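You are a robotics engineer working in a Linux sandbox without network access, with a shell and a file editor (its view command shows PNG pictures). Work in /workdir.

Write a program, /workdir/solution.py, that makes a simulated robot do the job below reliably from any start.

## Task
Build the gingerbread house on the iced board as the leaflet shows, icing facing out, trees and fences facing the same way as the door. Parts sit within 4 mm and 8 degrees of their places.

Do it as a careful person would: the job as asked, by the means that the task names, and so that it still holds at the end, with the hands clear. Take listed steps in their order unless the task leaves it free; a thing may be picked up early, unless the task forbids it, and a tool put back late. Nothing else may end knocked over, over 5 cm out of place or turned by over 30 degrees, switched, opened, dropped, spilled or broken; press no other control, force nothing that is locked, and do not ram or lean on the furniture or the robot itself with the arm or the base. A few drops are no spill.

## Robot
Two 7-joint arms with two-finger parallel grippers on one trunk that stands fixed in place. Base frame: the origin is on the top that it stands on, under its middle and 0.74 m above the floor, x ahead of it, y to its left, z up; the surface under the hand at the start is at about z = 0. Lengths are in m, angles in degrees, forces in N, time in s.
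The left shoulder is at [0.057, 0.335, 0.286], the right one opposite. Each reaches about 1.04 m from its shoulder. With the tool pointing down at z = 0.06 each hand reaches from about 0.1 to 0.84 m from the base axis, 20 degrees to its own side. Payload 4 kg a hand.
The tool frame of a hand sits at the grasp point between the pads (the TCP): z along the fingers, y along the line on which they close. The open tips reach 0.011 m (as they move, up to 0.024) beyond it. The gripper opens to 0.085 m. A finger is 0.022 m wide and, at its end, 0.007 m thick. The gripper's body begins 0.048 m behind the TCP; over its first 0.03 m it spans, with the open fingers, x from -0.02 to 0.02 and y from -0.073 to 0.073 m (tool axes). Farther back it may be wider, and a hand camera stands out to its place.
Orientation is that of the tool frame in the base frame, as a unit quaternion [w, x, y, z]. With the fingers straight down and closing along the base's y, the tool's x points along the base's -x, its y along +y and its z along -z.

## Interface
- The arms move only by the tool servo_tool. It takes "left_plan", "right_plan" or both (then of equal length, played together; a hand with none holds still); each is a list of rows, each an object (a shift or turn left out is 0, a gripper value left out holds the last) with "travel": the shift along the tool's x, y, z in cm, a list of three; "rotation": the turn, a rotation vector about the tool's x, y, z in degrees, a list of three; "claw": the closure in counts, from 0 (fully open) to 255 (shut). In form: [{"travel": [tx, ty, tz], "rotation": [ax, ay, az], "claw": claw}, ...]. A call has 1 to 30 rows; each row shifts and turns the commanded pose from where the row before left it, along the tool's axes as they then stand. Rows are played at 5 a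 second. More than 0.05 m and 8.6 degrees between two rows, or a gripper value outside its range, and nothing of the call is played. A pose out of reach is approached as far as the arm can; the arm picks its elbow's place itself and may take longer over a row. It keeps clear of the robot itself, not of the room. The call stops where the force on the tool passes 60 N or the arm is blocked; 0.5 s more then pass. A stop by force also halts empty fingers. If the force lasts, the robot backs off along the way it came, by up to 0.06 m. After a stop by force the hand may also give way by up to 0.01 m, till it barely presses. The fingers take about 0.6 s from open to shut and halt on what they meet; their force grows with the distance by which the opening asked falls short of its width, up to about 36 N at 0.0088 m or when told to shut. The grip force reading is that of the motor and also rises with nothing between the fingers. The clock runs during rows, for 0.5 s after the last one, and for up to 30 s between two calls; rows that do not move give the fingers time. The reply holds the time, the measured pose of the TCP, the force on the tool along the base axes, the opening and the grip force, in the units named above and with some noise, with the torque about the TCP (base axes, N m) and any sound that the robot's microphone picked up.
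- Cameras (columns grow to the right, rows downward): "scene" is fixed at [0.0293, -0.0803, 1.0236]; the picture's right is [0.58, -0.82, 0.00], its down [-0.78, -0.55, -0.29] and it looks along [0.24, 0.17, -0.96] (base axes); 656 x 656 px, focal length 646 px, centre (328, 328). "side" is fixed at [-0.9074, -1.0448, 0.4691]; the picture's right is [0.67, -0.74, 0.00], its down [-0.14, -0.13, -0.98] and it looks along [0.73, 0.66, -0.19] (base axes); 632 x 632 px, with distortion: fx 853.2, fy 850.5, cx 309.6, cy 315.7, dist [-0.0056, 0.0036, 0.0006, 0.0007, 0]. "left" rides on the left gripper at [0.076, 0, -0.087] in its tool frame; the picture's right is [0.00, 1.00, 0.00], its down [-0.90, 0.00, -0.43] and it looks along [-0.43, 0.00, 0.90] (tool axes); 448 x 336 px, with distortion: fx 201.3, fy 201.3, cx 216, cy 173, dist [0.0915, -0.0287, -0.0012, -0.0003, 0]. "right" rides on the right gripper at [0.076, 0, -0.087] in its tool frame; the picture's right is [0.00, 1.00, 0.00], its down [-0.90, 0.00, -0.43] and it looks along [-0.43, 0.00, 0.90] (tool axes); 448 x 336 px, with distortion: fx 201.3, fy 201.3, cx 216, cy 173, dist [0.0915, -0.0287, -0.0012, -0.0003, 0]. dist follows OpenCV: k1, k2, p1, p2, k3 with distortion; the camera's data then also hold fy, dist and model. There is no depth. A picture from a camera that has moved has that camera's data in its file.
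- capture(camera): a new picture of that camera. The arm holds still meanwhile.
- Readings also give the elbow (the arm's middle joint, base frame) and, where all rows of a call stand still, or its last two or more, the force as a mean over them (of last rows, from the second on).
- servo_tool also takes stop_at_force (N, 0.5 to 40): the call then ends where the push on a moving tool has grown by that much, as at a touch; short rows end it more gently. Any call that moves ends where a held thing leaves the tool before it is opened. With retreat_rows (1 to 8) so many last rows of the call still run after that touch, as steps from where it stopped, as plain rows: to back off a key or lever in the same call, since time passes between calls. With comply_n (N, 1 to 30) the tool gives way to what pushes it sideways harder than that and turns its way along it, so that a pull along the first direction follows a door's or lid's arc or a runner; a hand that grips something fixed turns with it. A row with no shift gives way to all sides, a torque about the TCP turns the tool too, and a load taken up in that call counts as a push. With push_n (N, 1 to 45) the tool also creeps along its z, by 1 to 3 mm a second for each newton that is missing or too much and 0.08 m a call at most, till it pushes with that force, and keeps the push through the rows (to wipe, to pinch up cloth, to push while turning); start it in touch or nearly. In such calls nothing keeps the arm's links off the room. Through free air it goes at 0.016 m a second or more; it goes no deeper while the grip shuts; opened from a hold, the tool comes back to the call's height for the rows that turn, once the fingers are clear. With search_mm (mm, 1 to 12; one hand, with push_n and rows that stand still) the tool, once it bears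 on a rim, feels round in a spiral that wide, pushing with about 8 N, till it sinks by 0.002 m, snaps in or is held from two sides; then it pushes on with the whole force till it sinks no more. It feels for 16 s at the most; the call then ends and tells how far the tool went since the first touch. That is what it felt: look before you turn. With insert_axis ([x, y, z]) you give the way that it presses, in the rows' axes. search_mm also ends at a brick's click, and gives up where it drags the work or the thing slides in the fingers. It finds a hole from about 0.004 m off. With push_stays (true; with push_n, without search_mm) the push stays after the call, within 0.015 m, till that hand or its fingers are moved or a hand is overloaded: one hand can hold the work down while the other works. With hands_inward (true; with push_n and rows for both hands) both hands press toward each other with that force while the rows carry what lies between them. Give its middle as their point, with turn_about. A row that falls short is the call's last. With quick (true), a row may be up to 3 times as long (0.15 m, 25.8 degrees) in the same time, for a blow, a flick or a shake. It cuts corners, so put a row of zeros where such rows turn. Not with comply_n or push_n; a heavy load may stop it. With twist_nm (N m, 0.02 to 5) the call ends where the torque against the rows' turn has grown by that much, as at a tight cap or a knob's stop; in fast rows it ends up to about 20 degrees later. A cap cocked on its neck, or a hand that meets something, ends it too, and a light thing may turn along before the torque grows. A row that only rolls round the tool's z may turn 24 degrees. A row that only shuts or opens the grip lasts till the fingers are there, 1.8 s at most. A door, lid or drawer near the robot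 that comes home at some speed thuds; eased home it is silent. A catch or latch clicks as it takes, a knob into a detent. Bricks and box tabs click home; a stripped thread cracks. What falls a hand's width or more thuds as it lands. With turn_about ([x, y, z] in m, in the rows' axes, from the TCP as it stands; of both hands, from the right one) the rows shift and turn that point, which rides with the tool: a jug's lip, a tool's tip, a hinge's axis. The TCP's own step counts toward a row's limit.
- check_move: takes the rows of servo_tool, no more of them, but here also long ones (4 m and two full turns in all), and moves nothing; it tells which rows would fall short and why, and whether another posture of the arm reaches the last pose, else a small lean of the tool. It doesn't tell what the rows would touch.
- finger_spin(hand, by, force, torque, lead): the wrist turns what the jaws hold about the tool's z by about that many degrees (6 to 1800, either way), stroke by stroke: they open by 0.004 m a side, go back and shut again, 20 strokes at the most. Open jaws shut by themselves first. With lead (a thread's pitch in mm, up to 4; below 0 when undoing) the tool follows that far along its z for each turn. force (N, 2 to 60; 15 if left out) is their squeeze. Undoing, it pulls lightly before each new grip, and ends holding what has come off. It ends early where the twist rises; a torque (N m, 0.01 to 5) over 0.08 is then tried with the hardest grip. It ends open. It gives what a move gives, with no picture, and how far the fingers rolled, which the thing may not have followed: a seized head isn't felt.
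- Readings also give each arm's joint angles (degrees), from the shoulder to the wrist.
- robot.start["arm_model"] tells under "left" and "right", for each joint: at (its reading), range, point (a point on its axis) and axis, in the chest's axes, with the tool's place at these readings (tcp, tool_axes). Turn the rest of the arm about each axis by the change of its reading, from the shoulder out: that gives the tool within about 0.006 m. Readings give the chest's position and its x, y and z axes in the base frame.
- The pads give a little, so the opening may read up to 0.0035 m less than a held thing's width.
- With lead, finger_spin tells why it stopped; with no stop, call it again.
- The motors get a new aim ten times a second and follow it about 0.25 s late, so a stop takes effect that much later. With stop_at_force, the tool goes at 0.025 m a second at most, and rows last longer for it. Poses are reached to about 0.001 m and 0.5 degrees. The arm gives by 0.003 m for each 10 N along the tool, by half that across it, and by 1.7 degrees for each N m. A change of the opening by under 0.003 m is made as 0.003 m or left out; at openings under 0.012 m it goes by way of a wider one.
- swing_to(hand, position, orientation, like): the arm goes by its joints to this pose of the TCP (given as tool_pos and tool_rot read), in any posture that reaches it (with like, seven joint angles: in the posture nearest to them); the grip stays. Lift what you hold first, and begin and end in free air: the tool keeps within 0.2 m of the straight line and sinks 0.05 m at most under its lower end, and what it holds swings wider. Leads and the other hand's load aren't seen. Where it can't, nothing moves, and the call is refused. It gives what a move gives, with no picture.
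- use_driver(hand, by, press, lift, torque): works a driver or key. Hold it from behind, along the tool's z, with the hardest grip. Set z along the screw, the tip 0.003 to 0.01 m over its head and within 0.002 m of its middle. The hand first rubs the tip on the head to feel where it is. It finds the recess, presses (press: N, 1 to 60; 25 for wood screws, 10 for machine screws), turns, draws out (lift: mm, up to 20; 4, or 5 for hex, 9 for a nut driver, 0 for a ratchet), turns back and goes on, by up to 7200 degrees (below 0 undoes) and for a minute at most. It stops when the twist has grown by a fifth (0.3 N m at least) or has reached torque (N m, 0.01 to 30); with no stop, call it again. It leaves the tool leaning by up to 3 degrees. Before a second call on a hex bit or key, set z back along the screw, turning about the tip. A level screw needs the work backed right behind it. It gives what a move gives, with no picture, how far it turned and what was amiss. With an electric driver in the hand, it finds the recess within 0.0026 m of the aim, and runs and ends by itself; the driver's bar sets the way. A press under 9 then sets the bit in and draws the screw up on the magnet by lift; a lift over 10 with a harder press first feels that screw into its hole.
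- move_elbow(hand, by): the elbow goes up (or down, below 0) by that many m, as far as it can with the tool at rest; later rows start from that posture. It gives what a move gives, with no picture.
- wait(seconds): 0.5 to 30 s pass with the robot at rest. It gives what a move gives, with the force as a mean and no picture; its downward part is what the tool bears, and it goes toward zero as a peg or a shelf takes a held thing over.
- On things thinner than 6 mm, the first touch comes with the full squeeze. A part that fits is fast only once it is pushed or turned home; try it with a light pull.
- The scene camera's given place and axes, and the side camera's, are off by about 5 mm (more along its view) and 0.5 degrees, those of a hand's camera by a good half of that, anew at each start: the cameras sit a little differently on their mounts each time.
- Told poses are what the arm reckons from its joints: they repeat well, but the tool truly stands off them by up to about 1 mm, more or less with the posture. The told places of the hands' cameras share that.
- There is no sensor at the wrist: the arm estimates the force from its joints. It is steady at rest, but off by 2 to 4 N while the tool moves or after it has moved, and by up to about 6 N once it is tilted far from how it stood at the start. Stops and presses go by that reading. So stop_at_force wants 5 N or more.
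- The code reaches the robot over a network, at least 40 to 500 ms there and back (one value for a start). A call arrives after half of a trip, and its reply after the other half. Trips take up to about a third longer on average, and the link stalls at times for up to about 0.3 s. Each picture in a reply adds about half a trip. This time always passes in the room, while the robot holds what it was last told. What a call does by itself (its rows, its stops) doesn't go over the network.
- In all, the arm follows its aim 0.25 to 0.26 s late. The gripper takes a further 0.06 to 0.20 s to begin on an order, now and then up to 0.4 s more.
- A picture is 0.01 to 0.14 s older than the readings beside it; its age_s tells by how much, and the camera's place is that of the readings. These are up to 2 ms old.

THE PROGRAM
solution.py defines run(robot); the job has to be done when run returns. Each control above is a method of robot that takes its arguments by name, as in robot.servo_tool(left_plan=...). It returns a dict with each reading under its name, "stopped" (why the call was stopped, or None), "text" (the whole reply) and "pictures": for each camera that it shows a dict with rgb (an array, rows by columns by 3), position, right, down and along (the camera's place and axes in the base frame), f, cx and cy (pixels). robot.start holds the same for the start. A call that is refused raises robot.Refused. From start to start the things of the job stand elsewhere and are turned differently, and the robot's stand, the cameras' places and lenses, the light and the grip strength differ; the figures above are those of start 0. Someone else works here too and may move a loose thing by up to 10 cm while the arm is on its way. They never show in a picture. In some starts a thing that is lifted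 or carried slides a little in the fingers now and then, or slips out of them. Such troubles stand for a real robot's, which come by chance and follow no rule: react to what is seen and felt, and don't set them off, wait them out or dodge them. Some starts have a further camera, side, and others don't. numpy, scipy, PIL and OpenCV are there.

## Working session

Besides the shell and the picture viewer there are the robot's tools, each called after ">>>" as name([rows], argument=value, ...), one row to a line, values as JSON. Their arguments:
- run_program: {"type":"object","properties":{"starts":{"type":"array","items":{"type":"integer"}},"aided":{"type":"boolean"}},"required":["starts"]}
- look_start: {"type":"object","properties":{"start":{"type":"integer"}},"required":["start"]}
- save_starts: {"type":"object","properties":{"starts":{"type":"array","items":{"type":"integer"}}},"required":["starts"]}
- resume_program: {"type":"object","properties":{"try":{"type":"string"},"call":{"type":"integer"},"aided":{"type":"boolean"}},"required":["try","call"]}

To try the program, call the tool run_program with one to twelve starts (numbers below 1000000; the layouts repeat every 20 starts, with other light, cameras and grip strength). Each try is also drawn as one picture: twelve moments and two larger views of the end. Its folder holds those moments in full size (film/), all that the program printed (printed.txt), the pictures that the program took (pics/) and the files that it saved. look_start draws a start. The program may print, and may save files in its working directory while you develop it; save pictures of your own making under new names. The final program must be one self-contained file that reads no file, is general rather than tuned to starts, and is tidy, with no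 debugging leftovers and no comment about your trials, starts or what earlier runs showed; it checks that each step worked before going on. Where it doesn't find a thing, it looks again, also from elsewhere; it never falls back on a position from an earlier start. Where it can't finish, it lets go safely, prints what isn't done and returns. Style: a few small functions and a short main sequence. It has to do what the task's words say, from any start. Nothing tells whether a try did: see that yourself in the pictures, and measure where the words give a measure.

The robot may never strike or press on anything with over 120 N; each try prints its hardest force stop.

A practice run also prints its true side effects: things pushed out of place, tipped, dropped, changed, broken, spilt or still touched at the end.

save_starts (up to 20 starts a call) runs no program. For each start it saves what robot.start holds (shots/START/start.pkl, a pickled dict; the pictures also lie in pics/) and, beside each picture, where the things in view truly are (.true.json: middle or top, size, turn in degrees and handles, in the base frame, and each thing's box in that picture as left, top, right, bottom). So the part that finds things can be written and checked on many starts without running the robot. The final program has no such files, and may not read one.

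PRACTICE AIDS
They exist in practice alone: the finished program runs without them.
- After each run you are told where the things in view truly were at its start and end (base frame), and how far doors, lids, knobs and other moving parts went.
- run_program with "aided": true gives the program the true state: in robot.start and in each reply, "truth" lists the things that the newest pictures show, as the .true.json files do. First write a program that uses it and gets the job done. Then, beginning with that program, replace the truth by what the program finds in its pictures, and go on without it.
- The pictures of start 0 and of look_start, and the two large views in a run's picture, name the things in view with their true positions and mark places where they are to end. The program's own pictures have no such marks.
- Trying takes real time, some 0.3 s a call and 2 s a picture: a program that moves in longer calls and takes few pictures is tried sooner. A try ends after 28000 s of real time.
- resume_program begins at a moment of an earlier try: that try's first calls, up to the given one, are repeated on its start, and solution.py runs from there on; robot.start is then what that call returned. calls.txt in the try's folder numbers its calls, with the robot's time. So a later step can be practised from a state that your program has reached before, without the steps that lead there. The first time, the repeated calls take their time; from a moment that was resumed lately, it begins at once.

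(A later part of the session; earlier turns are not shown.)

```bash
cd /workdir/dev; cat p5_plan.py; cat p4_site.py
```

```text
# ---------------------------------------------------------------- the leaflet, and how to carry out a step of it

@dataclass(eq=False)
class Way:
    """A piece's poses from its seat: down to just over it, and then into the mouth of its slot."""
    approach: list
    dip: list

    def turned(self, T):
        """The same way for a piece that is turned by T in its seat."""
        return Way(*[list(inv(T) @ np.array(poses) @ T) for poses in (self.approach, self.dip)])


@dataclass(eq=False)
class Step:
    """A piece's seat on the board, the ways that lead there, and the turns that leave it alike."""
    name: str
    part: Part
    seat: np.ndarray
    ways: list
    turns: tuple = (0,)
    door: bool = False
    aside: bool = False


def up(mm, heading=0):
    return shift(z=mm * MM) @ turn("z", heading)


def corner_first(half_length, tilt):
    """Ways that dip one corner into the slot and slide it to the end, so that the other corner must fit."""
    def pose(side, along, height, share):
        corner = side * half_length * MM
        return shift(corner + side * along * MM, 0, height * MM) @ turn("y", side * tilt * share) @ shift(-corner)

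    return [Way([pose(s, -2.2, 38, 1), pose(s, -2.2, 17, 1)],
                [pose(s, -2.2, 14, 1), pose(s, -2.2, 9.3, 1), pose(s, 1.2, 9.3, 1), pose(s, 1.8, 6.5, 0), up(6)])
            for s in (1, -1)]


def leaflet_steps():
    def slot(x, y, heading=0):
        return shift(x * MM, y * MM, -12 * MM) @ turn("z", heading)

    def roof(side):
        return slot(0, 35, 90 - 90 * side) @ shift(52 * MM, 0, 61 * MM) @ turn("y", 40) @ shift(x=-34.2 * MM) @ turn("z", 90)

    between_gables = [Way([up(85, a), up(40, a), up(40), up(18)], [up(14), up(8)]) for a in (25, -25)]
    uphill = shift(y=3 * MM)
    down_to_hooks = [Way([uphill @ up(30), uphill @ up(12)], [uphill @ up(4), uphill @ up(1.5), up(1.5)])]
    sides = (("left", -1), ("right", 1))
    return [Step("door gable", GABLE, slot(0, -10), corner_first(45, 3.5), door=True),
            Step("window gable", GABLE, slot(0, 80, 180), corner_first(45, 3.5)),
            *[Step(f"{name} wall", WALL, slot(41.5 * s, 35, 90 * s), between_gables) for name, s in sides],
            *[Step(f"{name} roof slab", SLAB, roof(s), down_to_hooks, (0, 180)) for name, s in sides],
            Step("chimney", CHIMNEY, slot(0, 35) @ up(103), [Way([up(35), up(10)], [up(5), up(3)])], (0, 180)),
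            *[Step(f"{name} tree", TREE, slot(66 * s, -52), corner_first(9, 13)) for name, s in sides],
            Step("lollipop", LOLLIPOP, slot(26, -52), [Way([up(40), up(18)], [up(14), up(8)])], tuple(range(0, 360, 15))),
            *[Step(f"{name} fence", FENCE, slot(52 * s, -94), corner_first(30, 5)) for name, s in sides]]


@dataclass(eq=False)
class Plan:
    """held: the piece in the tool frame; seat and way as in a step; above: the shift by which the piece is lifted;
    q_pick, q_seat and q_entry: joint angles over the piece, at its seat and over its seat; gap: the opening to take it."""
    cost: float
    arm: Arm
    held: np.ndarray
    width: float
    seat: np.ndarray
    way: Way
    q_pick: np.ndarray
    q_seat: np.ndarray
    q_entry: np.ndarray = None
    above: np.ndarray = None
    gap: float = None


def tilt_of(T):
    """The angle between a pose's z and the vertical."""
    return np.degrees(np.arccos(abs(T[..., 2, 2]).clip(max=1)))


def grasps(room, piece, holds):
    """The free tool poses that take these holds of a piece, each with the width there and how awkward it is."""
    ground = 0.018 if piece.bottom > 0.009 else 0.0
    for grip in holds:
        reach, skin = reach_of_tips(grip.width), gripper(round(opening(grip.width) / MM)).skin
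        tips = [(a, b * grip.width / 2, reach) for a in (-0.011, 0.011) for b in (-1, 1)]
        for flip, lean in product((0, 180), grip.leans):
            G = grip.pose @ turn("y", lean) @ turn("z", flip) @ shift(z=0.011 - reach)
            G = piece.pose @ shift(z=max(0, grip.floor - carry(G, tips)[:, 2].min())) @ G
            G = shift(z=max(0, ground + 1.5 * MM - carry(G, tips)[:, 2].min())) @ G
            if G[2, 2] < -0.45 and distance_from(room.pieces(piece), np.insert(carry(G, skin), 3, 0, 1), False) > 0:
                yield G, grip.width, grip.cost + (tilt_of(G) / 28) ** 2 + 4 * room.bumps_near(G)


def opening(width, play=0.006):
    """How far the fingers open round a piece; unless more play is asked for, just enough to let it go."""
    return min(width + play, 0.08)


def tightness(arm, poses, q, gap, piece):
    """The cost of how near the arm comes to other things at these poses: infinite if it would touch them."""
    room, balls = arm.room, arm.outline(poses, q, gap)
    free = min(distance_from(room.fixed + room.pieces(piece), balls, False), arm.off_itself(poses, q),
               arm.off_other(poses, q, True) - 0.01)
    if min(free, distance_from([room.board], balls)) < 0.4 * MM:
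        return np.inf
    return 3 * ramp(free, 0.015, 0) + min(6.0, ramp(room.off_clutter(balls), 0.01, 0).sum() / 40)


def lift_for(room, piece, grasp, width):
    """The shift that lifts a piece free: straight up or, from under something, back along the fingers; or None."""
    skin = carry(piece.pose, piece.shape.skin)
    lowest = Body(gripper(round(opening(width, 0.016) / MM)), grasp).bottom
    height = max(skin[:, 2].max() + 0.018 - lowest, 0.035)
    back = grasp[:3, 2] / grasp[2, 2]
    for lift in height * np.array([UP] if piece.shape.flat else [UP, back, 1.5 * back]):
        path = np.r_[np.linspace(lift / 2, lift, 3), lift + np.outer([0.02, 0.04], UP)]
        if distance_from(room.fixed, np.insert(np.concatenate(path[:, None] + skin[::5]), 3, 0.004, 1)) > 0:
            return shift(*lift)
    return None


def work_out(plan, piece):
    """Complete a plan by the moves at both ends, and add to its cost; tells whether they can be made."""
    arm, room = plan.arm, plan.arm.room
    grasp = piece.pose @ inv(plan.held)
    plan.above = lift_for(room, piece, grasp, plan.width)
    if plan.above is None:
        return False
    pick = np.array([grasp, *between(grasp, plan.above @ grasp, 6)])
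    place = room.board.pose @ plan.seat @ np.array([np.eye(4), plan.way.dip[1], *plan.way.approach[::-1]]) @ inv(plan.held)
    q_pick, q_place = arm.follow(plan.q_pick, pick), arm.follow(plan.q_seat, place)
    if q_pick is None or q_place is None:
        return False
    plan.q_pick, plan.q_entry = q_pick[-1], q_place[-1]
    plan.cost += tightness(arm, place, q_place, opening(plan.width), piece)
    plays = [(0.007, 0)] if room.bumps_near(grasp) else [(0.016, 0), (0.007, 5)]
    for play, penalty in plays if plan.cost < np.inf else ():
        plan.gap = opening(plan.width, play)
        cost = tightness(arm, pick, q_pick, plan.gap, piece)
        if cost < np.inf:
            plan.cost += cost + penalty
            return True
    return False


def can_carry(plan, piece):
    arm, room = plan.arm, plan.arm.room
    start = plan.above @ piece.pose @ inv(plan.held)
    entry = room.board.pose @ plan.seat @ plan.way.approach[0] @ inv(plan.held)
    with room.without(piece), arm.supposing(plan.width):
        return arm.route(start, plan.q_pick, entry, plan.q_entry, Body(piece.shape, plan.held), alone=True) is not None


def plans(arms, step, piece):
    """The ways to bring a piece to its seat with one grasp, best first. A wall's iced side is left to the other hand."""
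    board, rough, done = arms[0].room.board.pose, [], []
    found = list(grasps(arms[0].room, piece, piece.shape.holds + piece.shape.makeshifts * step.aside))
    if not found:
        return
    tools, widths, awkward = map(np.array, zip(*found))
    held = inv(tools) @ piece.pose
    for arm in arms:
        q_pick, pick_cost = arm.kin.postures(tools)
        options = [(i, step.seat @ turn("z", a)) for i in np.flatnonzero(np.isfinite(pick_cost)) for a in step.turns]
        options = [(i, seat) for i, seat in options if (seat @ inv(held[i]))[2, 2] < -0.25]
        if options:
            seated = np.array([board @ seat @ inv(held[i]) for i, seat in options])
            for (i, seat), tilt, q, cost in zip(options, tilt_of(seated), *arm.kin.postures(seated)):
                cost += pick_cost[i] + awkward[i] + (tilt / 45) ** 2 + abs(q - q_pick[i]).max() / 150
                cost += 1.5 * (piece.shape is WALL and (board @ seat)[1, 1] * arm.stand[0, 1] < 0)
                ways = [way.turned(inv(step.seat) @ seat) for way in step.ways]
                rough += [Plan(cost, arm, held[i], widths[i], seat, way, q_pick[i], q) for way in ways]
    rough = sorted((plan for plan in rough if plan.cost < 20), key=lambda plan: plan.cost)
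    while rough or done:
        best = min(done, key=lambda plan: plan.cost, default=None)
        if rough and (best is None or rough[0].cost < best.cost):
            plan = rough.pop(0)
            if work_out(plan, piece):
                done.append(plan)
        else:
            done.remove(best)
            if can_carry(best, piece):
                yield best


def facing(arm, target, across):
    """Postures from which an arm's camera sees a point, those first that are near and look along a direction."""
    q, lenses = arm.kin.repertoire
    sight = target - lenses[:, :3, 3]
    x, y, z = np.einsum("nij,ni->jn", lenses[:, :3, :3], sight)
    distance = norm(sight, axis=1)
    keep = np.flatnonzero((abs(x) < 0.65 * z) & (abs(y + 0.2 * z) < 0.32 * z) & (abs(distance - 0.27) < 0.11))
    keep = keep[np.argsort(distance[keep] / (0.3 + abs(unit(sight[keep]) @ across)) + 0.01 * arm.kin.strain(q[keep]))]
    return lenses[keep] @ inv(LENS), q[keep]


def lookouts(plan, load):
    """Poses and joint angles from which the other hand sees the load's place when poised and its height when seated.

    Those come first that leave the least doubt.
    """
    worker, watcher, room, part = plan.arm, plan.arm.other, plan.arm.room, load.shape
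    poses = [room.board.pose @ plan.seat @ T for T in (plan.way.approach[0], plan.way.approach[-1], np.eye(4))]
    tools = np.array(poses) @ inv(load.pose)
    tools = np.r_[tools, [tools[2] @ shift(z=-0.04)]]
    bulk = worker.balls(tools, worker.kin.solve(tools, [plan.q_entry] * 4)[0], plan.width)
    keep_off = np.concatenate([*bulk, worker.stand, load_balls(tools[:3], load)])
    hands = [Body(gripper(round(plan.width / MM)), tool) for tool in tools]
    known = [prior_for(part, play_in_hand(load)) + insight(worker.imagine(tools[i], [hands[i]]), part, poses[i], room)
             for i in (1, 2)]

    def doubt(tool):
        shots = [watcher.imagine(tool, [hands[i], Body(gripper(85), tool)], bulk[i, 9:-4]) for i in (1, 2)]
        total = [before + insight(shot, part, T, room) for before, shot, T in zip(known, shots, poses[1:])]
        first, last = np.sqrt(np.diagonal(inv(total), axis1=1, axis2=2))
        return norm(first * [1, 1, 1, 0.03, 0.03, 0]) + norm(last * [0, 0, 1, 0, 0.015, 0])

    def is_free(tool, q):
        balls = watcher.balls([tool], q[None], OPEN)[0, 1:]
        return ball_gap(balls, keep_off) > 0.012 and room.clearance(balls) > 0.015 and watcher.off_itself([tool], q[None]) > 0.015

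    free = (found for found in zip(*facing(watcher, carry(poses[1], part.middle), tools[1][:3, 1])) if is_free(*found))
    return sorted(islice(free, 60), key=lambda found: doubt(found[0]))


def detours(arms, step, piece):
    """Steps that lay a piece down in a free place from where one grasp brings it to its seat, with their costs."""
    room, part = arms[0].room, piece.shape
    spots = [np.array([[x, y, 0.02, 0.03]]) for x in np.arange(0.14, 0.5, 0.05) for y in np.arange(-0.35, 0.36, 0.05)]
    with room.without(piece):
        spots = [s[0, :3] for s in spots if min(distance_from(room.bodies(), s, False), room.off_clutter(s)[0]) > 0.04]
    rest = np.eye(4) if part.flat else part.rest
    rise = [inv(rest) @ up(mm) @ rest for mm in (40, 10, 5)]
    for spot in sorted(spots, key=lambda spot: norm(spot - piece.middle))[:24:2]:
        for heading in range(0, 360, 60):
            pose = shift(*spot[:2]) @ turn("z", heading) @ shift(*-carry(rest, part.middle) * [1, 1, 0]) @ rest
            aside = Step(f"{step.name} laid aside", part, inv(room.board.pose) @ pose, [Way(rise[:1], rise[1:])], aside=True)
            first = next(plans(arms, aside, piece), None)
            with room.without(piece):
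                second = first and next(plans(arms, step, Body(part, pose)), None)
            if second:
                yield first.cost + second.cost, aside


# ---------------------------------------------------------------- finding things

KIT = {GABLE: 2, SLAB: 2, WALL: 2, FENCE: 2, TREE: 2, CHIMNEY: 1, LOLLIPOP: 1}


def play_in_hand(load):
    """How far a load may be from where it is thought to be: it slides and pivots between the pads, but hardly else."""
    across = abs(load.pose[1, :3]) > 0.9
    if load.shape is LOLLIPOP:
        return spread(np.where(across, 0.6, 1.5), 2)
    return spread(np.where(across, 0.6, 3), np.where(across, 6, 0.1 if load.shape.flat else 0.5))


def fit_resting(shots, part, guess, bodies):
    """Fit a piece that keeps its height and its tilt."""
    axes = abs(guess[:3, :3].T)
    sigma = spread(axes @ [4, 4, 0.4], axes @ [0.2, 0.2, 5])
    return fit(shots, part, guess, sigma, bodies, floor=part.flat * 0.021)


def find_stick(overlay, ball, bodies):
    """The lollipop whose ball is at this point. Its stick is faint on the board, but white, which a slot is not.

    From a ball on the table the stick may also lean up on something.
    """
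    stick, found = np.outer(np.linspace(6, 40, 9) * MM, UP), []
    leans = [(82, 1.0)] + [(100, 0.8), (115, 0.8)] * bool(ball[2] < 0.02)
    for heading, (lean, trust) in product(range(0, 360, 10), leans):
        guess = shift(*ball) @ turn("z", heading) @ turn("y", lean) @ shift(*-LOLLIPOP.ball)
        match = fit_resting(overlay.shots, LOLLIPOP, guess, bodies)
        found.append(Body(LOLLIPOP, match.pose, trust * match.share * overlay.whiteness(carry(match.pose, stick))))
    return max(found, key=lambda piece: piece.share)


def overlap(first, second):
    points = carry(inv(first.pose) @ second.pose, second.shape.filling(3 * MM))
    return first.shape.distance(points).min() < MM


class Site:
    """The robot's arms and cameras, and the room as far as they have seen it."""

    def __init__(self, robot):
        self.robot, self.room, self.camera = robot, Room(), Camera(spread(8, 0.6))
        self.arms = [Arm(robot, side, self.room) for side in ("left", "right")]
        self.arms[0].other, self.arms[1].other = self.arms[::-1]
        self.surveyed = self.up_to_date = False

    def overview(self):
        data = self.robot.capture(camera="scene")["pictures"]["scene"]
        shot = Shot(data, self.camera, [], np.concatenate([arm.bulk() for arm in self.arms]) * [1, 1, 1, 1.15])
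        keep(shot, "scene")  # DEV
        return shot

    def find_board(self, shots, sigma):
        """The board's pose. Each picture judges the guesses by itself, as the cameras may not yet agree."""
        guesses = Overlay(shots).search(BOARD, shift(z=0.018), 4) + [body.pose for body in [self.room.board] if body]
        found, built = Match(), self.room.built
        for guess in guesses:
            views = [fit([shot], BOARD, guess, sigma, built) for shot in shots]
            found = max(found, Match(guess, sum(v.met for v in views), sum(v.due for v in views)), key=lambda m: m.evidence)
        if found.met:
            found.pose = fit(shots, BOARD, found.pose, sigma, built, reaches=(9, 6, 4, 3, 2, 2)).pose
        return found

    def get_bearings(self, offset):
        """Draw the hands back, and find the board and the leaflet behind it well enough to move about."""
        scene = [self.overview()]
        for arm in self.arms:
            if offset:
                arm.go_to_any([shift(0.3 + offset, 0.55 * arm.stand[0, 1] + offset, 0.29) @ DOWN])
            else:
                arm.move(frame(arm.tool[:3, :3], (min(arm.tool[0, 3], 0.36), arm.tool[1, 3], 0.29)))
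        hands = [arm.look() for arm in self.arms]
        for arm in self.arms:
            arm.park()
        scene.append(self.overview())
        for shots in (scene, hands):
            found = self.find_board(shots, spread(9, [0.5, 0.5, 5]))
            say("board", found)  # DEV
            if found.share > 0.7:
                break
        else:
            raise Trouble("the board is not to be seen")
        board = self.room.board = Body(BOARD, found.pose)
        far_edge = carry(board.pose, BOARD.skin)[:, 0].max()
        behind = (TABLE[..., 0] > far_edge + 0.04) & (abs(TABLE[..., 1] - board.middle[1]) < 0.35)
        guesses = Overlay(shots, [board]).search(LEAFLET, np.eye(4), 5, 0, np.arange(-16, 17, 2), behind)
        found = best_fit(shots, LEAFLET, guesses, spread([9, 9, 2], [0.5, 0.5, 5]), [board])
        say("leaflet", found)  # DEV
        if found.share < 0.3:
            raise Trouble("the leaflet is not to be seen")
        self.room.fixed[1:] = Body(LEAFLET, found.pose), Body(WINDOW_WALL, found.pose)
        self.room.unseen = Body(UNSEEN, found.pose)
        return shots

    def tour(self, offset):
        """Pictures of the board from close by, and of the table on both sides of it."""
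        near, wide = [], []
        for arm, side in zip(self.arms, (1, -1)):
            arm.clear_the_way()
            near += [arm.view(self.room.board.pose[:3, 3], 0.24, -side * heading, tilt)
                     for heading, tilt in ((90, 32), (45, 10), (-15, 32))]
            wide += [arm.view((x + offset, side * (y + offset), 0), 0.33, 0, 12)
                     for x, y in ((0.17, 0.12), (0.38, 0.22), (0.38, 0.45), (0.17, 0.45))]
        self.arms[1].park()
        return [shot for shot in near if shot], [shot for shot in wide if shot]

    def first_survey(self, offset):
        """Find the board, true the cameras up against it, and find the pieces."""
        first, room = self.get_bearings(offset), self.room
        near, wide = self.tour(offset)
        found = self.find_board(near, spread([9, 9, 1], [0.1, 0.1, 5]))
        say("board", found, len(near), len(wide))  # DEV
        if found.share < 0.7:
            raise Trouble("the board is not to be seen")
        if first[0].camera is self.camera:
            correction = found.pose @ inv(room.board.pose)
            self.camera.mount = inv(first[0].told) @ correction @ first[0].told
            for body in room.fixed[1:] + [room.unseen]:
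                body.pose = correction @ body.pose
        shots = first + near + wide
        room.board.pose = calibrate(shots, found.pose)
        balance_white(shots, room.board.pose)
        say("board", show(room.board.pose), [show(c.mount) for c in (self.camera, self.arms[0].camera, self.arms[1].camera)])  # DEV
        self.take_stock(shots[1:])
        self.surveyed = True

    def survey(self, offset):
        """Look everywhere again, as things are not where they were."""
        room = self.room
        room.clutter = None
        near, wide = self.tour(offset)
        shots = [self.overview()] + near + wide
        found = self.find_board(shots, spread([9, 9, 0.3], [0.05, 0.05, 5]))
        say("board", found)  # DEV
        if found.share < 0.5:
            raise Trouble("the board is not to be seen")
        room.move_board(found.pose)
        self.take_stock(shots)

    def candidates(self, overlay, part, count, former):
        """Bodies that may be the loose pieces of a kind, the likeliest first.

        Once work has begun, one may have fallen on the board or a rack.
        """
        shots, pieces = overlay.shots, self.room.pieces()
        guesses = overlay.search(part, part.rest, count + 5, part.flat * 0.02) + [p.pose for p in former if p.shape is part]
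        fits = [(fit_resting(shots, part, T, pieces), 1.0) for T in guesses]
        if self.surveyed and not part.flat:
            guesses = [T for z in (0.018, 0.009) for T in overlay.search(part, shift(z=z) @ part.rest, count + 5)]
            fits += [(fit(shots, part, T, spread(4, 6), pieces), 0.8) for T in guesses]
        found = sorted((Body(part, match.pose, trust * match.share) for match, trust in fits), key=lambda piece: -piece.share)
        if self.surveyed and part is LOLLIPOP:
            return [find_stick(overlay, carry(best.pose, LOLLIPOP.ball), pieces) for best in found[:1]]
        return found

    def take_stock(self, shots):
        """Find the pieces that are still loose, and whatever else stands on the table."""
        room = self.room
        overlay, former, room.loose = Overlay(shots, room.fixed[:2] + room.built), room.loose, []
        for part, count in KIT.items():
            count -= sum(piece.shape is part for piece in room.built)
            if part is LOLLIPOP:
                overlay = Overlay(shots, room.fixed[:2] + room.pieces())
            for piece in self.candidates(overlay, part, count, former) if count else []:
                if count and piece.share > 0.45 and not any(overlap(piece, other) for other in room.pieces()):
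                    room.loose.append(piece)
                    count -= 1
                    say("  found", part.name, show(piece.pose), "%.2f" % piece.share, error(self, piece))  # DEV
            if count: say("  MISSING", part.name)  # DEV
        room.clutter = cKDTree(Overlay(shots, room.fixed[:2] + [room.board] + room.pieces()).clutter())

    def refit(self, piece, shot, trust):
        """Make sure that a loose piece is still in its place, and correct its pose by this picture as far as trusted."""
        found = fit_resting([shot], piece.shape, piece.pose, self.room.pieces(piece))
        distance, angle = apart(piece.pose @ shift(*piece.shape.middle), found.pose @ shift(*piece.shape.middle))
        say("  refit", piece.shape.name, show(inv(piece.pose) @ found.pose), "%d/%d" % (found.met, found.due), error(self, Body(piece.shape, found.pose)))  # DEV
        if found.share < 0.52 * piece.share or distance > 9 * MM or angle > 12:
            raise Trouble(f"the {piece.shape.name} is not where it was")
        piece.pose = piece.pose @ motion(twist_of(inv(piece.pose) @ found.pose) * trust)

    def close_view(self, target, *direction):
        for arm in sorted(self.arms, key=lambda arm: norm(arm.stand[0, :2] - target[:2])):
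            shot = arm.clear_the_way() and arm.view(target, *direction)
            if shot:
                return shot
        raise Trouble("no hand can get a close look")

    def shows_door(self, piece):
        """Look at the faces of a flat piece, and turn its pose so that the icing is toward -y; tells whether it has a door."""
        for way in np.sign(piece.pose[0, 1]) * np.array([1, -1]):
            heading = np.degrees(np.arctan2(way * piece.pose[1, 1], way * piece.pose[0, 1]))
            shot = self.close_view(piece.middle, 0.24, heading, 42, (15, -15, 40, -40), (1, 0.7))
            self.refit(piece, shot, [0.5, 0, 0, 0, 0, 0])
            front, icing, red = face_colours(shot, piece, self.room.pieces(piece))
            say("  face", front, "icing %.2f red %.2f" % (icing, red))  # DEV
            if icing > 0.1:
                piece.pose = piece.pose @ turn("z", 0 if front else 180)
                return red > 0.5
        raise Trouble(f"the icing of the {piece.shape.name} is not to be seen")

    def true_up(self, shots, bodies):
        """True pictures up against the board, whose place is taken as the first of them has it."""
        room = self.room
        level, free = spread([4, 4, 0.2], [0.03, 0.03, 2]), spread(2, 0.25)
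        board = fit(shots, BOARD, room.board.pose, level, bodies, slack=spread(1, 0.2)).pose
        board = fit(shots[:1], BOARD, board, level / 2, bodies, (4, 2, 1.5)).pose
        views = [fit([shot], BOARD, board, free, bodies, slack=np.zeros(6)) for shot in shots]
        say("  board", show(inv(room.board.pose) @ board), [("%d/%d" % (v.met, v.due), show(inv(board) @ v.pose)) for v in views])  # DEV
        if sum(view.met - 0.4 * view.due for view in views) < 0:
            raise Trouble("the board is not where it was")
        room.move_board(board)
        for shot, view in zip(shots, views):
            shot.nudge = inv(shot.pose) @ board @ inv(view.pose) @ shot.pose
        return shots

    def regard(self, worker, piece, sigma):
        """The pose of a piece on or over the board, measured against the board."""
        room, part, guess = self.room, piece.shape, piece.pose
        shots = self.true_up([worker.look(), worker.other.look()], room.pieces(piece) + [piece])
        found = fit(shots, part, guess, sigma, room.pieces(piece), floor=room.icing)
        if found.met < 0.7 * found.due - 3:
            slid = [guess @ shift(*part.middle) @ shift(x, 0, z) @ turn("y", a) @ shift(*-part.middle)
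                    for x in (0, -0.007, 0.007) for z in (0, -0.007, 0.006, 0.012) for a in (0, -14, 14)]
            other = best_fit(shots, part, slid, sigma, room.pieces(piece), floor=room.icing)
            say("  slid?", "%d/%d" % (found.met, found.due), "%d/%d" % (other.met, other.due), show(inv(guess) @ other.pose))  # DEV
            if other.share > 0.65 and other.evidence > found.evidence + 12:
                found = other
        note_fit(shots, part, guess, found.pose, room)  # DEV
        say("  regard", part.name, show(inv(guess) @ found.pose), "%d/%d" % (found.met, found.due), error(self, Body(part, found.pose)))  # DEV
        if found.met < 0.4 * found.due - 6:
            raise Trouble(f"the {part.name} is not to be seen where it should be")
        return found.pose

    def look_over(self):
        """Measure the built pieces anew from three sides; tells which of them are not to be seen."""
        room, unseen = self.room, []
        house, heading = carry(room.board.pose, (0, 0, 0.03)), np.degrees(np.arctan2(*room.board.pose[1::-1, 0]))
        shots = [self.close_view(house + 0.03 * np.cos(np.radians(a)) * -room.board.pose[:3, 0], 0.25, heading + a, 35)
                 for a in (0, 90, 180)]
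        self.true_up(shots, room.pieces())
        for piece in room.built:
            leans = [piece.pose @ turn("x", a) for a in ((0, -4, 4) if piece.shape.flat else (0,))]
            found = best_fit(shots, piece.shape, leans, spread(1.5, [3, 1, 1]), room.pieces(piece), floor=room.icing)
            note_fit(shots, piece.shape, piece.pose, found.pose, room)  # DEV
            say("  over", piece.shape.name, show(inv(piece.pose) @ found.pose), "%d/%d" % (found.met, found.due), error(self, Body(piece.shape, found.pose)))  # DEV
            if found.evidence > 10 and piece.shape is not WALL:
                piece.pose = found.pose
            elif found.met < 0.35 * found.due - 6:
                unseen.append(piece)
        return unseen
```

```bash
cd /workdir/dev; cat p1_geom.py
```

```text
"""Build the gingerbread house on the iced board.

The cameras are trued up against the board, and the pieces are found by laying their known outlines on the pictures.
Then, in the leaflet's order, one hand takes each piece with a light grip and sets it in its seat while the other
hand's camera watches. Each piece is measured before and after it is let go, and the whole house once more at the end.
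"""
from contextlib import contextmanager
from dataclasses import dataclass
from functools import lru_cache
from itertools import islice, product

import cv2
import numpy as np
from scipy.ndimage import map_coordinates
from scipy.spatial import cKDTree
from scipy.spatial.transform import Rotation

MM = 0.001
UP = np.array([0.0, 0.0, 1.0])
inv = np.linalg.inv
norm = np.linalg.norm


# ---------------------------------------------------------------- poses

def unit(v):
    return np.asarray(v, float) / (norm(v, axis=-1, keepdims=True) + 1e-12)


def frame(axes=np.eye(3), origin=(0, 0, 0)):
    T = np.eye(4)
    T[:3, :3], T[:3, 3] = axes, origin
    return T


def shift(x=0.0, y=0.0, z=0.0):
    return frame(origin=(x, y, z))


def turn(axis, degrees):
    return frame(Rotation.from_euler(axis, degrees, degrees=True).as_matrix())


def motion(twist):
    """The pose that a shift and a rotation vector stand for."""
    return frame(Rotation.from_rotvec(twist[3:]).as_matrix(), twist[:3])


def twist_of(T):
    return np.r_[T[:3, 3], Rotation.from_matrix(T[:3, :3]).as_rotvec()]


def adjoint(T):
    R = T[:3, :3]
    return np.block([[R, np.cross(T[:3, 3], R.T).T], [np.zeros((3, 3)), R]])


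def carry(T, points):
    return np.asarray(points) @ T[:3, :3].T + T[:3, 3]


def apart(A, B):
    """Distance (m) and angle (degrees) between two poses."""
    d = twist_of(inv(A) @ B)
    return norm(d[:3]), np.degrees(norm(d[3:]))


def spread(mm, degrees):
    """Six standard deviations of a pose."""
    return np.r_[np.broadcast_to(mm, 3) * MM, np.radians(np.broadcast_to(degrees, 3))]


DOWN = turn("y", 180)
LYING = turn("x", 90)


# ---------------------------------------------------------------- shapes

def rectangle(x0, x1, z0, z1):
    return [(x0, z0), (x1, z0), (x1, z1), (x0, z1)]


def circle(radius, x=0, z=0):
    angles = np.radians(np.arange(0, 360, 30))
    return np.c_[x + radius * np.cos(angles), z + radius * np.sin(angles)]


def mirrored(right_half):
    return right_half + [(-x, z) for x, z in right_half[::-1] if x]


class Prism:
    """An outline (x, z in mm, anticlockwise) drawn out along y, with rounded edges."""

    def __init__(self, outline, thickness, colour=None, radius=0.6, place=np.eye(4)):
        self.colour, self.radius, self.place = colour, radius * MM, place
        outline = np.array(outline, float) * MM
        along = unit(np.roll(outline, -1, 0) - outline)
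        self.normals = np.c_[along[:, 1], -along[:, 0]]
        before = np.roll(self.normals, 1, 0)
        mitre = (self.normals + before) / (1 + (self.normals * before).sum(1, keepdims=True))
        self.core = outline - self.radius * mitre
        self.half = thickness * MM / 2 - self.radius
        self.corners = carry(place, [[(x, y, z) for x, z in outline] for y in np.array([-0.5, 0.5]) * thickness * MM])

    def edges(self, step):
        """Rows of point, direction and the two normals that meet there, along all convex edges."""
        rows, y = [], np.array([0.0, 1.0, 0.0])
        core, normals = np.insert(self.core, 1, 0, 1), np.insert(self.normals, 1, 0, 1)
        for i, (a, b) in enumerate(zip(core, np.roll(core, -1, 0))):
            lines = [(a + s * self.half * y, b + s * self.half * y, normals[i], s * y) for s in (-1, 1)]
            if np.cross(normals[i], normals[i - 1])[1] > 0:
                lines.append((a - self.half * y, a + self.half * y, normals[i - 1], normals[i]))
            for p, q, first, second in lines:
                n = int(np.ceil(norm(q - p) / step))
                rows += [(p + (q - p) * (k + 0.5) / n, unit(q - p), first, second) for k in range(n)]
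        rows = np.array(rows) @ self.place[:3, :3].T
        rows[:, 0] += self.place[:3, 3]
        return rows

    def distance(self, points):
        """Signed distance of points from the surface."""
        p = carry(inv(self.place), points)
        side = np.roll(self.core, -1, 0) - self.core
        w = p[:, None, ::2] - self.core
        t = np.clip((w * side).sum(2) / (side * side).sum(1), 0, 1)
        across = norm(w - t[..., None] * side, axis=2).min(1)
        spans = (w[..., 1] >= 0) != (w[..., 1] >= side[:, 1])
        left = (side[:, 0] * w[..., 1] > side[:, 1] * w[..., 0]) == (side[:, 1] > 0)
        across[(spans & left).sum(1) % 2 == 1] *= -1
        d = np.c_[across, abs(p[:, 1]) - self.half]
        return norm(d.clip(0), axis=1) + d.max(1).clip(max=0) - self.radius


class Shape:
    def __init__(self, *prisms, step=2.5):
        self.prisms = prisms
        edges = [p.edges(step * MM) for p in prisms]
        self.edges = np.concatenate(edges)
        self.radii = np.concatenate([[p.radius] * len(e) for p, e in zip(prisms, edges)])
        self.colours = np.concatenate([[p.colour] * len(e) for p, e in zip(prisms, edges)])
        self.outward = unit(self.edges[:, 2] + self.edges[:, 3])
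        self.skin = self.edges[:, 0] + self.radii[:, None] * self.outward
        self.low, self.high = self.skin.min(0), self.skin.max(0)
        self.middle, self.colour = (self.low + self.high) / 2, prisms[0].colour

    def distance(self, points):
        return np.min([p.distance(points) for p in self.prisms], axis=0)

    def filling(self, step, depth=0.0):
        """A grid of points that lie at least this deep inside."""
        counts = np.round((self.high - self.low) / step).clip(1).astype(int)
        grid = self.low + (np.indices(counts).reshape(3, -1).T + 0.5) / counts * (self.high - self.low)
        return grid[self.distance(grid) < -depth]

    def probes(self, count=70):
        """Pairs of points just inside and just outside, and the colour inside."""
        pick = np.random.default_rng(0).permutation(len(self.skin))[:count]
        skin, out = self.skin[pick], self.outward[pick]
        return skin - 3.5 * MM * out, skin + 6 * MM * out, self.colours[pick]

    def rim(self, eye):
        """The outline as seen from eye: points, outward normals and colours."""
        point, along, first, second = self.edges.transpose(1, 0, 2)
        sight = unit(point - eye)
        on = ((first * sight).sum(1) > 0) != ((second * sight).sum(1) > 0)
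        out = unit(np.cross(sight, along))
        out *= np.sign((out * (first + second)).sum(1))[:, None]
        return (point + self.radii[:, None] * out)[on], out[on], along[on], self.colours[on]


class Sheet(Shape):
    """A white thing that is known by the edges in one of its faces: rows of point, outward normal and direction."""

    def __init__(self, prism, marks, margin):
        super().__init__(prism, step=20)
        self.marks, self.margin = np.array(marks).transpose(1, 0, 2), margin * MM

    def rim(self, eye):
        return (*self.marks, np.full(self.marks.shape[1], "white"))

    def probes(self, count=110):
        points, out, _ = self.marks[:, np.random.default_rng(0).permutation(self.marks.shape[1])[:count]]
        return points - self.margin * out, points + self.margin * out, np.full(len(points), "white")


def border(x, y, width, depth, sign, step=4):
    """Marks round a rectangle (mm) that is white inside (sign 1) or outside (sign -1)."""
    rows = []
    for out in np.array([(1, 0, 0), (-1, 0, 0), (0, 1, 0), (0, -1, 0)]):
        along = out[[1, 0, 2]]
        reach, length = abs(out) @ (width, depth, 0) / 2, abs(along) @ (width, depth, 0) / 2
        for t in np.linspace(2 - length, length - 2, int(2 * length / step) + 1):
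            rows.append((((x, y, 0) + out * reach + along * t) * MM, out * sign, along))
    return rows


def iced_board():
    """The origin is the middle of its top, and the fences stand at -y."""
    cuts = [(0, 35, 90.6, 97.6), (26, -52, 6.5, 6.5), (-66, -52, 19, 7.6), (66, -52, 19, 7.6),
            (-52, -94, 61, 7.6), (52, -94, 61, 7.6)]
    marks = border(0, 0, 196, 224, 1) + border(0, 35, 75.4, 82.4, 1) + [m for cut in cuts for m in border(*cut, -1)]
    return Sheet(Prism(rectangle(-98, 98, -18, 0), 224, "white"), marks, 4.2)


def leaflet():
    """The origin is the middle of its lower edge, and it leans toward +x."""
    lean = turn("y", -60.5)[:3, :3]
    marks = [np.array(m) @ lean.T for m in border(152, 0, 304, 420, 1, 8) if m[0][0] < 0.2]
    return Sheet(Prism([(0, 0), (193, 0), (150, 265)], 420, "white"), marks, 8)


class Hold:
    """An upright tool pose at a place for the pads, the width there, and the tool's leans about its closing axis.

    The finger tips stay above floor. Lengths are given in mm, and the place is that on the piece posed as in rest.
    """

    def __init__(self, place, width, leans, floor=-1000, cost=0.0, heading=0, rest=np.eye(4)):
        self.pose = inv(rest) @ shift(*np.array(place) * MM) @ turn("z", heading) @ DOWN
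        self.width, self.leans, self.floor, self.cost = width * MM, leans, floor * MM, cost


def both_ways(*leans):
    return tuple(sorted({0, *leans, *(-lean for lean in leans)}))


class Part(Shape):
    """A kind of piece, with its origin under its middle and z up as it stands in the house.

    makeshifts: holds that only serve to lay it elsewhere; sunk: how deep (mm) it sits in the board; rest: how it
    stands or lies at first.
    """

    def __init__(self, name, prisms, holds, makeshifts=(), sunk=0, rest=np.eye(4)):
        super().__init__(*prisms)
        self.name, self.holds, self.makeshifts, self.rest = name, holds, list(makeshifts), rest
        self.sunk, self.flat = sunk * MM, len(prisms) == 1 and sunk > 0


class Plate(Part):
    """A flat biscuit that stands in a rack, with its icing toward -y."""

    def __init__(self, name, right_half, places, colour="brown"):
        holds = [Hold((x, 0, z), 7, both_ways(8, 16, 30), 15, 0.3 * rank) for rank, (x, z) in enumerate(places)]
        super().__init__(name, [Prism(mirrored(right_half), 7, colour)], holds, sunk=12, rest=shift(z=6 * MM))


def gumdrop(x, colour):
    return Prism(np.r_[circle(9, x, 15)[:7], circle(9, x, 9)[6:], [(x + 9, 9)]], 18, colour, 8.6)


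class Lollipop(Part):
    """A ball on a stick. The stick is as pale as the board, so its edges are known by any contrast."""
    ball = 57 * MM * UP

    def __init__(self):
        rest = shift(z=11 * MM) @ turn("y", 82) @ shift(z=-57 * MM)
        prisms = [Prism(circle(11, 0, 57), 22, "red", 10.5), Prism(circle(3), 47, "white", 0.3, shift(z=23.5 * MM) @ LYING)]
        ball = Hold((0, 0, 11), 22, both_ways(10, 22, 29, 37, 44, 52, 59, 66), rest=rest)
        stick = [Hold((-x, 0, 10 - x / 7), 6, both_ways(10, 20, 35), cost=x / 19, rest=rest) for x in (28, 39, 50)]
        ends = [Hold((-23, -lean / 10, 7), 68, [lean], cost=3, heading=90, rest=rest) for lean in both_ways(10, 20, 30)]
        askew = [Hold((0, 0, 11), 22, both_ways(15, 30, 45), cost=2, heading=heading, rest=rest) for heading in (25, -25)]
        super().__init__("lollipop", prisms, [ball], stick + askew + ends, 12, rest)

    def probes(self):
        ring = np.insert(circle(MM), 0, 0, 1)
        stick, side = np.outer(np.linspace(4, 39, 8) * MM, UP), np.resize([(0, 9 * MM, 0), (0, -9 * MM, 0)], (8, 3))
        inside, outside = np.r_[self.ball + 6 * ring, stick], np.r_[self.ball + 17 * ring, stick + side]
        return inside, outside, np.repeat(["red", "white"], [len(ring), len(stick)])

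    def rim(self, eye):
        centre = self.ball
        side = unit(np.cross(eye, UP))
        below = unit(np.cross(centre - eye, side))
        angles = np.radians(np.arange(40, 321, 14))[:, None]
        ball = np.cos(angles) * below * -np.sign(below[2]) + np.sin(angles) * side
        stick = [(z * MM * UP + 3 * MM * s * side, s * side, UP) for z in range(2, 44, 2) for s in (1, -1)]
        end = unit(np.cross(side, UP)) * np.sign(np.cross(side, UP) @ eye) * np.sign(eye[2])
        tip = [(2.2 * MM * unit(end + t * side), -UP, np.cross(UP, unit(end + t * side))) for t in (-0.5, 0, 0.5)]
        rows = np.r_[np.stack([centre + 11 * MM * ball, ball, np.cross(ball, unit(centre - eye))], 1), stick, tip]
        return (*rows.transpose(1, 0, 2), np.where(np.arange(len(rows)) < len(ball), "red", "any"))


class Wall(Plate):
    """Between the gables its outline is brown on brown, so the bars of its two windows count as edges too."""

    def __init__(self):
        super().__init__("wall", [(41, 0), (41, 64)], [(0, 48)])
        x, z, steps = np.array([1.0, 0, 0]), UP, (-7, -5, -3, 3, 5, 7)
        self.bars = np.array([((np.array([middle, -3.8, 36]) + bar * across + step * along) * MM, across, along)
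                              for middle in (-19.3, 19.3) for across, along, pitch in ((x, z, 10), (z, x, 11))
                              for bar in (-pitch, 0, pitch) for step in steps]).transpose(1, 0, 2)

    def rim(self, eye):
        outline = super().rim(eye)
        if unit(eye - self.middle)[1] > -0.55:
            return outline
        return [np.concatenate(pair) for pair in zip(outline, (*self.bars, np.full(self.bars.shape[1], "icing")))]


GABLE = Plate("gable", [(45, 0), (45, 46), (56.5, 56.5), (61.3, 62.2), (56.6, 66.2), (52, 61), (0, 104.7)], [(0, 82)])
WALL = Wall()
TREE = Plate("tree", [(9, 0), (9, 18), (21, 18), (14, 35), (16, 35), (9, 51), (11, 51), (0, 70)], [(0, 48), (0, 56)], "green")
FENCE = Plate("fence", [(30, 0), (30, 33), (24, 38), (18, 33), (12, 38), (6, 33), (0, 38)],
              [(0, 28), (0, 34), (-12, 34), (12, 34)])
SLAB = Part("roof slab",
            [Prism(rectangle(-59, 59, 0, 7), 66, "brown"), gumdrop(-42, "yellow"), gumdrop(0, "red"), gumdrop(42, "yellow")],
            [Hold((0, 0, 4), 66, both_ways(15, 30, 45), 2.2)],
            [Hold((0, 0, 8), 17, both_ways(12, 24), 8.5, 2, heading) for heading in (0, 45, 90, 135)])
CHIMNEY = Part("chimney", [Prism([(0, 13), (16, 0), (16, 38), (-16, 38), (-16, 0)], 22, "red")],
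               [Hold((0, 0, 27), 22, both_ways(15, 30, 45), 16), Hold((0, 0, 27), 32, both_ways(15, 30, 45), 16, 0.3, 90)])
LOLLIPOP = Lollipop()
BOARD = iced_board()
LEAFLET = leaflet()
WINDOW_WALL = Shape(Prism([(193, 0), (400, 0), (400, 1200), (150, 1200), (150, 280), (193, 280)], 3000), step=900)
UNSEEN = Shape(Prism([(-900, 0), (400, 0), (400, 280), (130, 280), (35, 115), (-900, 115)], 3000), step=900)
POST = Shape(Prism(circle(58), 70, place=shift(z=0.035) @ LYING),
             Prism([(-110, 60), (78, 60), (78, 112), (10, 112), (-120, 900), (-170, 900)], 52), step=900)


def reach_of_tips(gap):
    """How far the finger tips stand beyond the TCP at this opening."""
    return np.sqrt(0.05715 ** 2 - (gap / 2 - 0.0049) ** 2) - 0.0332


@lru_cache(None)
def gripper(gap_mm):
    """Fingers, links and palm in the tool frame."""
    y, z = gap_mm / 2, reach_of_tips(gap_mm * MM) / MM
    finger = [(y, z), (y, z - 38), (y - 1, z - 56), (y + 28, z - 60), (y + 30, z - 47), (y + 13, z - 22),
              (y + 12, z - 7), (y + 7, z)]
    inner = [(y, z - 42), (5, -78), (21, -78), (y + 16, z - 42)]
    outer = [(y + 20, z - 52), (min(y + 28, 52), -96), (63, -100), (66, -84), (y + 32, z - 51)]
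    prisms = [Prism(rectangle(-44, 44, -150, -70), 70, place=turn("z", 90))]
    for side in (90, -90):
        prisms += [Prism(outline, width, place=turn("z", side)) for outline, width in ((finger, 22), (inner, 39), (outer, 28))]
    shape = Shape(*prisms, step=7)
    shape.skin = np.r_[shape.skin, shape.filling(0.013)]
    shape.skin = shape.skin[shape.skin[:, 2] > -0.105]
    return shape


@dataclass(eq=False)
class Body:
    """share: how much of its outline the pictures showed when it was found; step: the one that set it in the house."""
    shape: Shape
    pose: np.ndarray
    share: float = 0.7
    step: object = None

    @property
    def middle(self):
        return carry(self.pose, self.shape.middle)

    @property
    def bottom(self):
        return carry(self.pose, self.shape.skin)[:, 2].min()
```

```bash
cd /workdir; ls; ls runs 2>/dev/null | tail -40; cat dev/build.sh; cat dev/r.py; cat dev/mk121.py
```

```text
dev
pics
runs
shots
solution.py
start0
v
062_start148
062_start149
062_start150
062_start151
062_start152
062_start153
062_start154
063_start155
063_start156
063_start157
063_start158
063_start159
064_start157
065_start157
066_start157
067_start157
068_start155
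069_start155
070_start121
070_start137
070_start138
070_start141
070_start155
070_start157
071_start160
071_start162
071_start164
071_start166
071_start168
071_start173
071_start175
071_start177
072_start161
072_start163
072_start165
072_start167
072_start169
072_start170
072_start171
072_start172
#!/bin/bash
cd /workdir/dev
if [ "$1" = final ]; then python strip.py
else cat p1_geom.py p2_see.py p3_arm.py p4_site.py p5_plan.py p6_work.py dbg.py "$@" > ../solution.py; fi
python -c "exec(open('../solution.py').read())" && wc -l ../solution.py; python -m pyflakes ../solution.py 2>/dev/null | head
RESUME = '/workdir/runs/058_start121/state4.pkl'; LIMIT = 2
def begin(site, steps, begin=begin):
    begin(site, steps); site.up_to_date = False
def put_right(*a): pass
def build(site, steps):
    for step in steps: attempt(site, step.name, carry_out, step)
exec(open('t60.py').read().split('\nif __name__')[0])
from PIL import Image
room,arms,steps=slab_room(1,4)
cam={k:Camera(spread(3,.4)) for k in ('left','right')}; cam['scene']=Camera(spread(8,.6))
def shots(ns):
    out=[]
    for n in ns:
        f=glob.glob(f'/workdir/runs/058_start121/pics/{n:03d}_*.png')[0]; tag=f[:-4].split('_')[-1]; d=json.load(open(f[:-3]+'json')); d['rgb']=np.array(Image.open(f))[...,:3]
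        s=Shot(d,cam[tag],[],np.zeros((0,4)))
        if tag!='scene': s.hands=[Body(gripper(85),s.told@inv(LENS))]
        out.append(s)
    return out
S=shots([11,18,20,23,25,28,31,33,37,42,45,47,50,53,55])
m=fit(S[:1],BOARD,room.board.pose,spread(9,[.5,.5,5]),[],reaches=(9,6,4,3,2,2)); print(m.met,m.due)
cam['scene'].mount=inv(S[0].told)@room.board.pose@inv(m.pose)@S[0].told
b=calibrate(S,room.board.pose); balance_white(S,b); room.move_board(b); print(show(b),[(show(c.mount),c.white) for c in cam.values()])
NAMES={id(s):n for n,s in list(globals().items()) if isinstance(s,Shape)}
def body(b): return (NAMES[id(b.shape)],b.pose.copy())
r=room
pickle.dump(dict(start=Fake(121).start,calls=285,claws=[1,1],clutter=r.clutter.data.astype(np.float32),cams=[(cam[k].mount,cam[k].white) for k in ('scene','left','right')],shares=[.7]*len(r.loose),
  **{k:[body(b) for b in v] for k,v in dict(loose=r.loose,built=r.built,fixed=r.fixed[1:],two=[r.board,r.unseen]).items()}),open('/workdir/runs/058_start121/state4.pkl','wb'))
```

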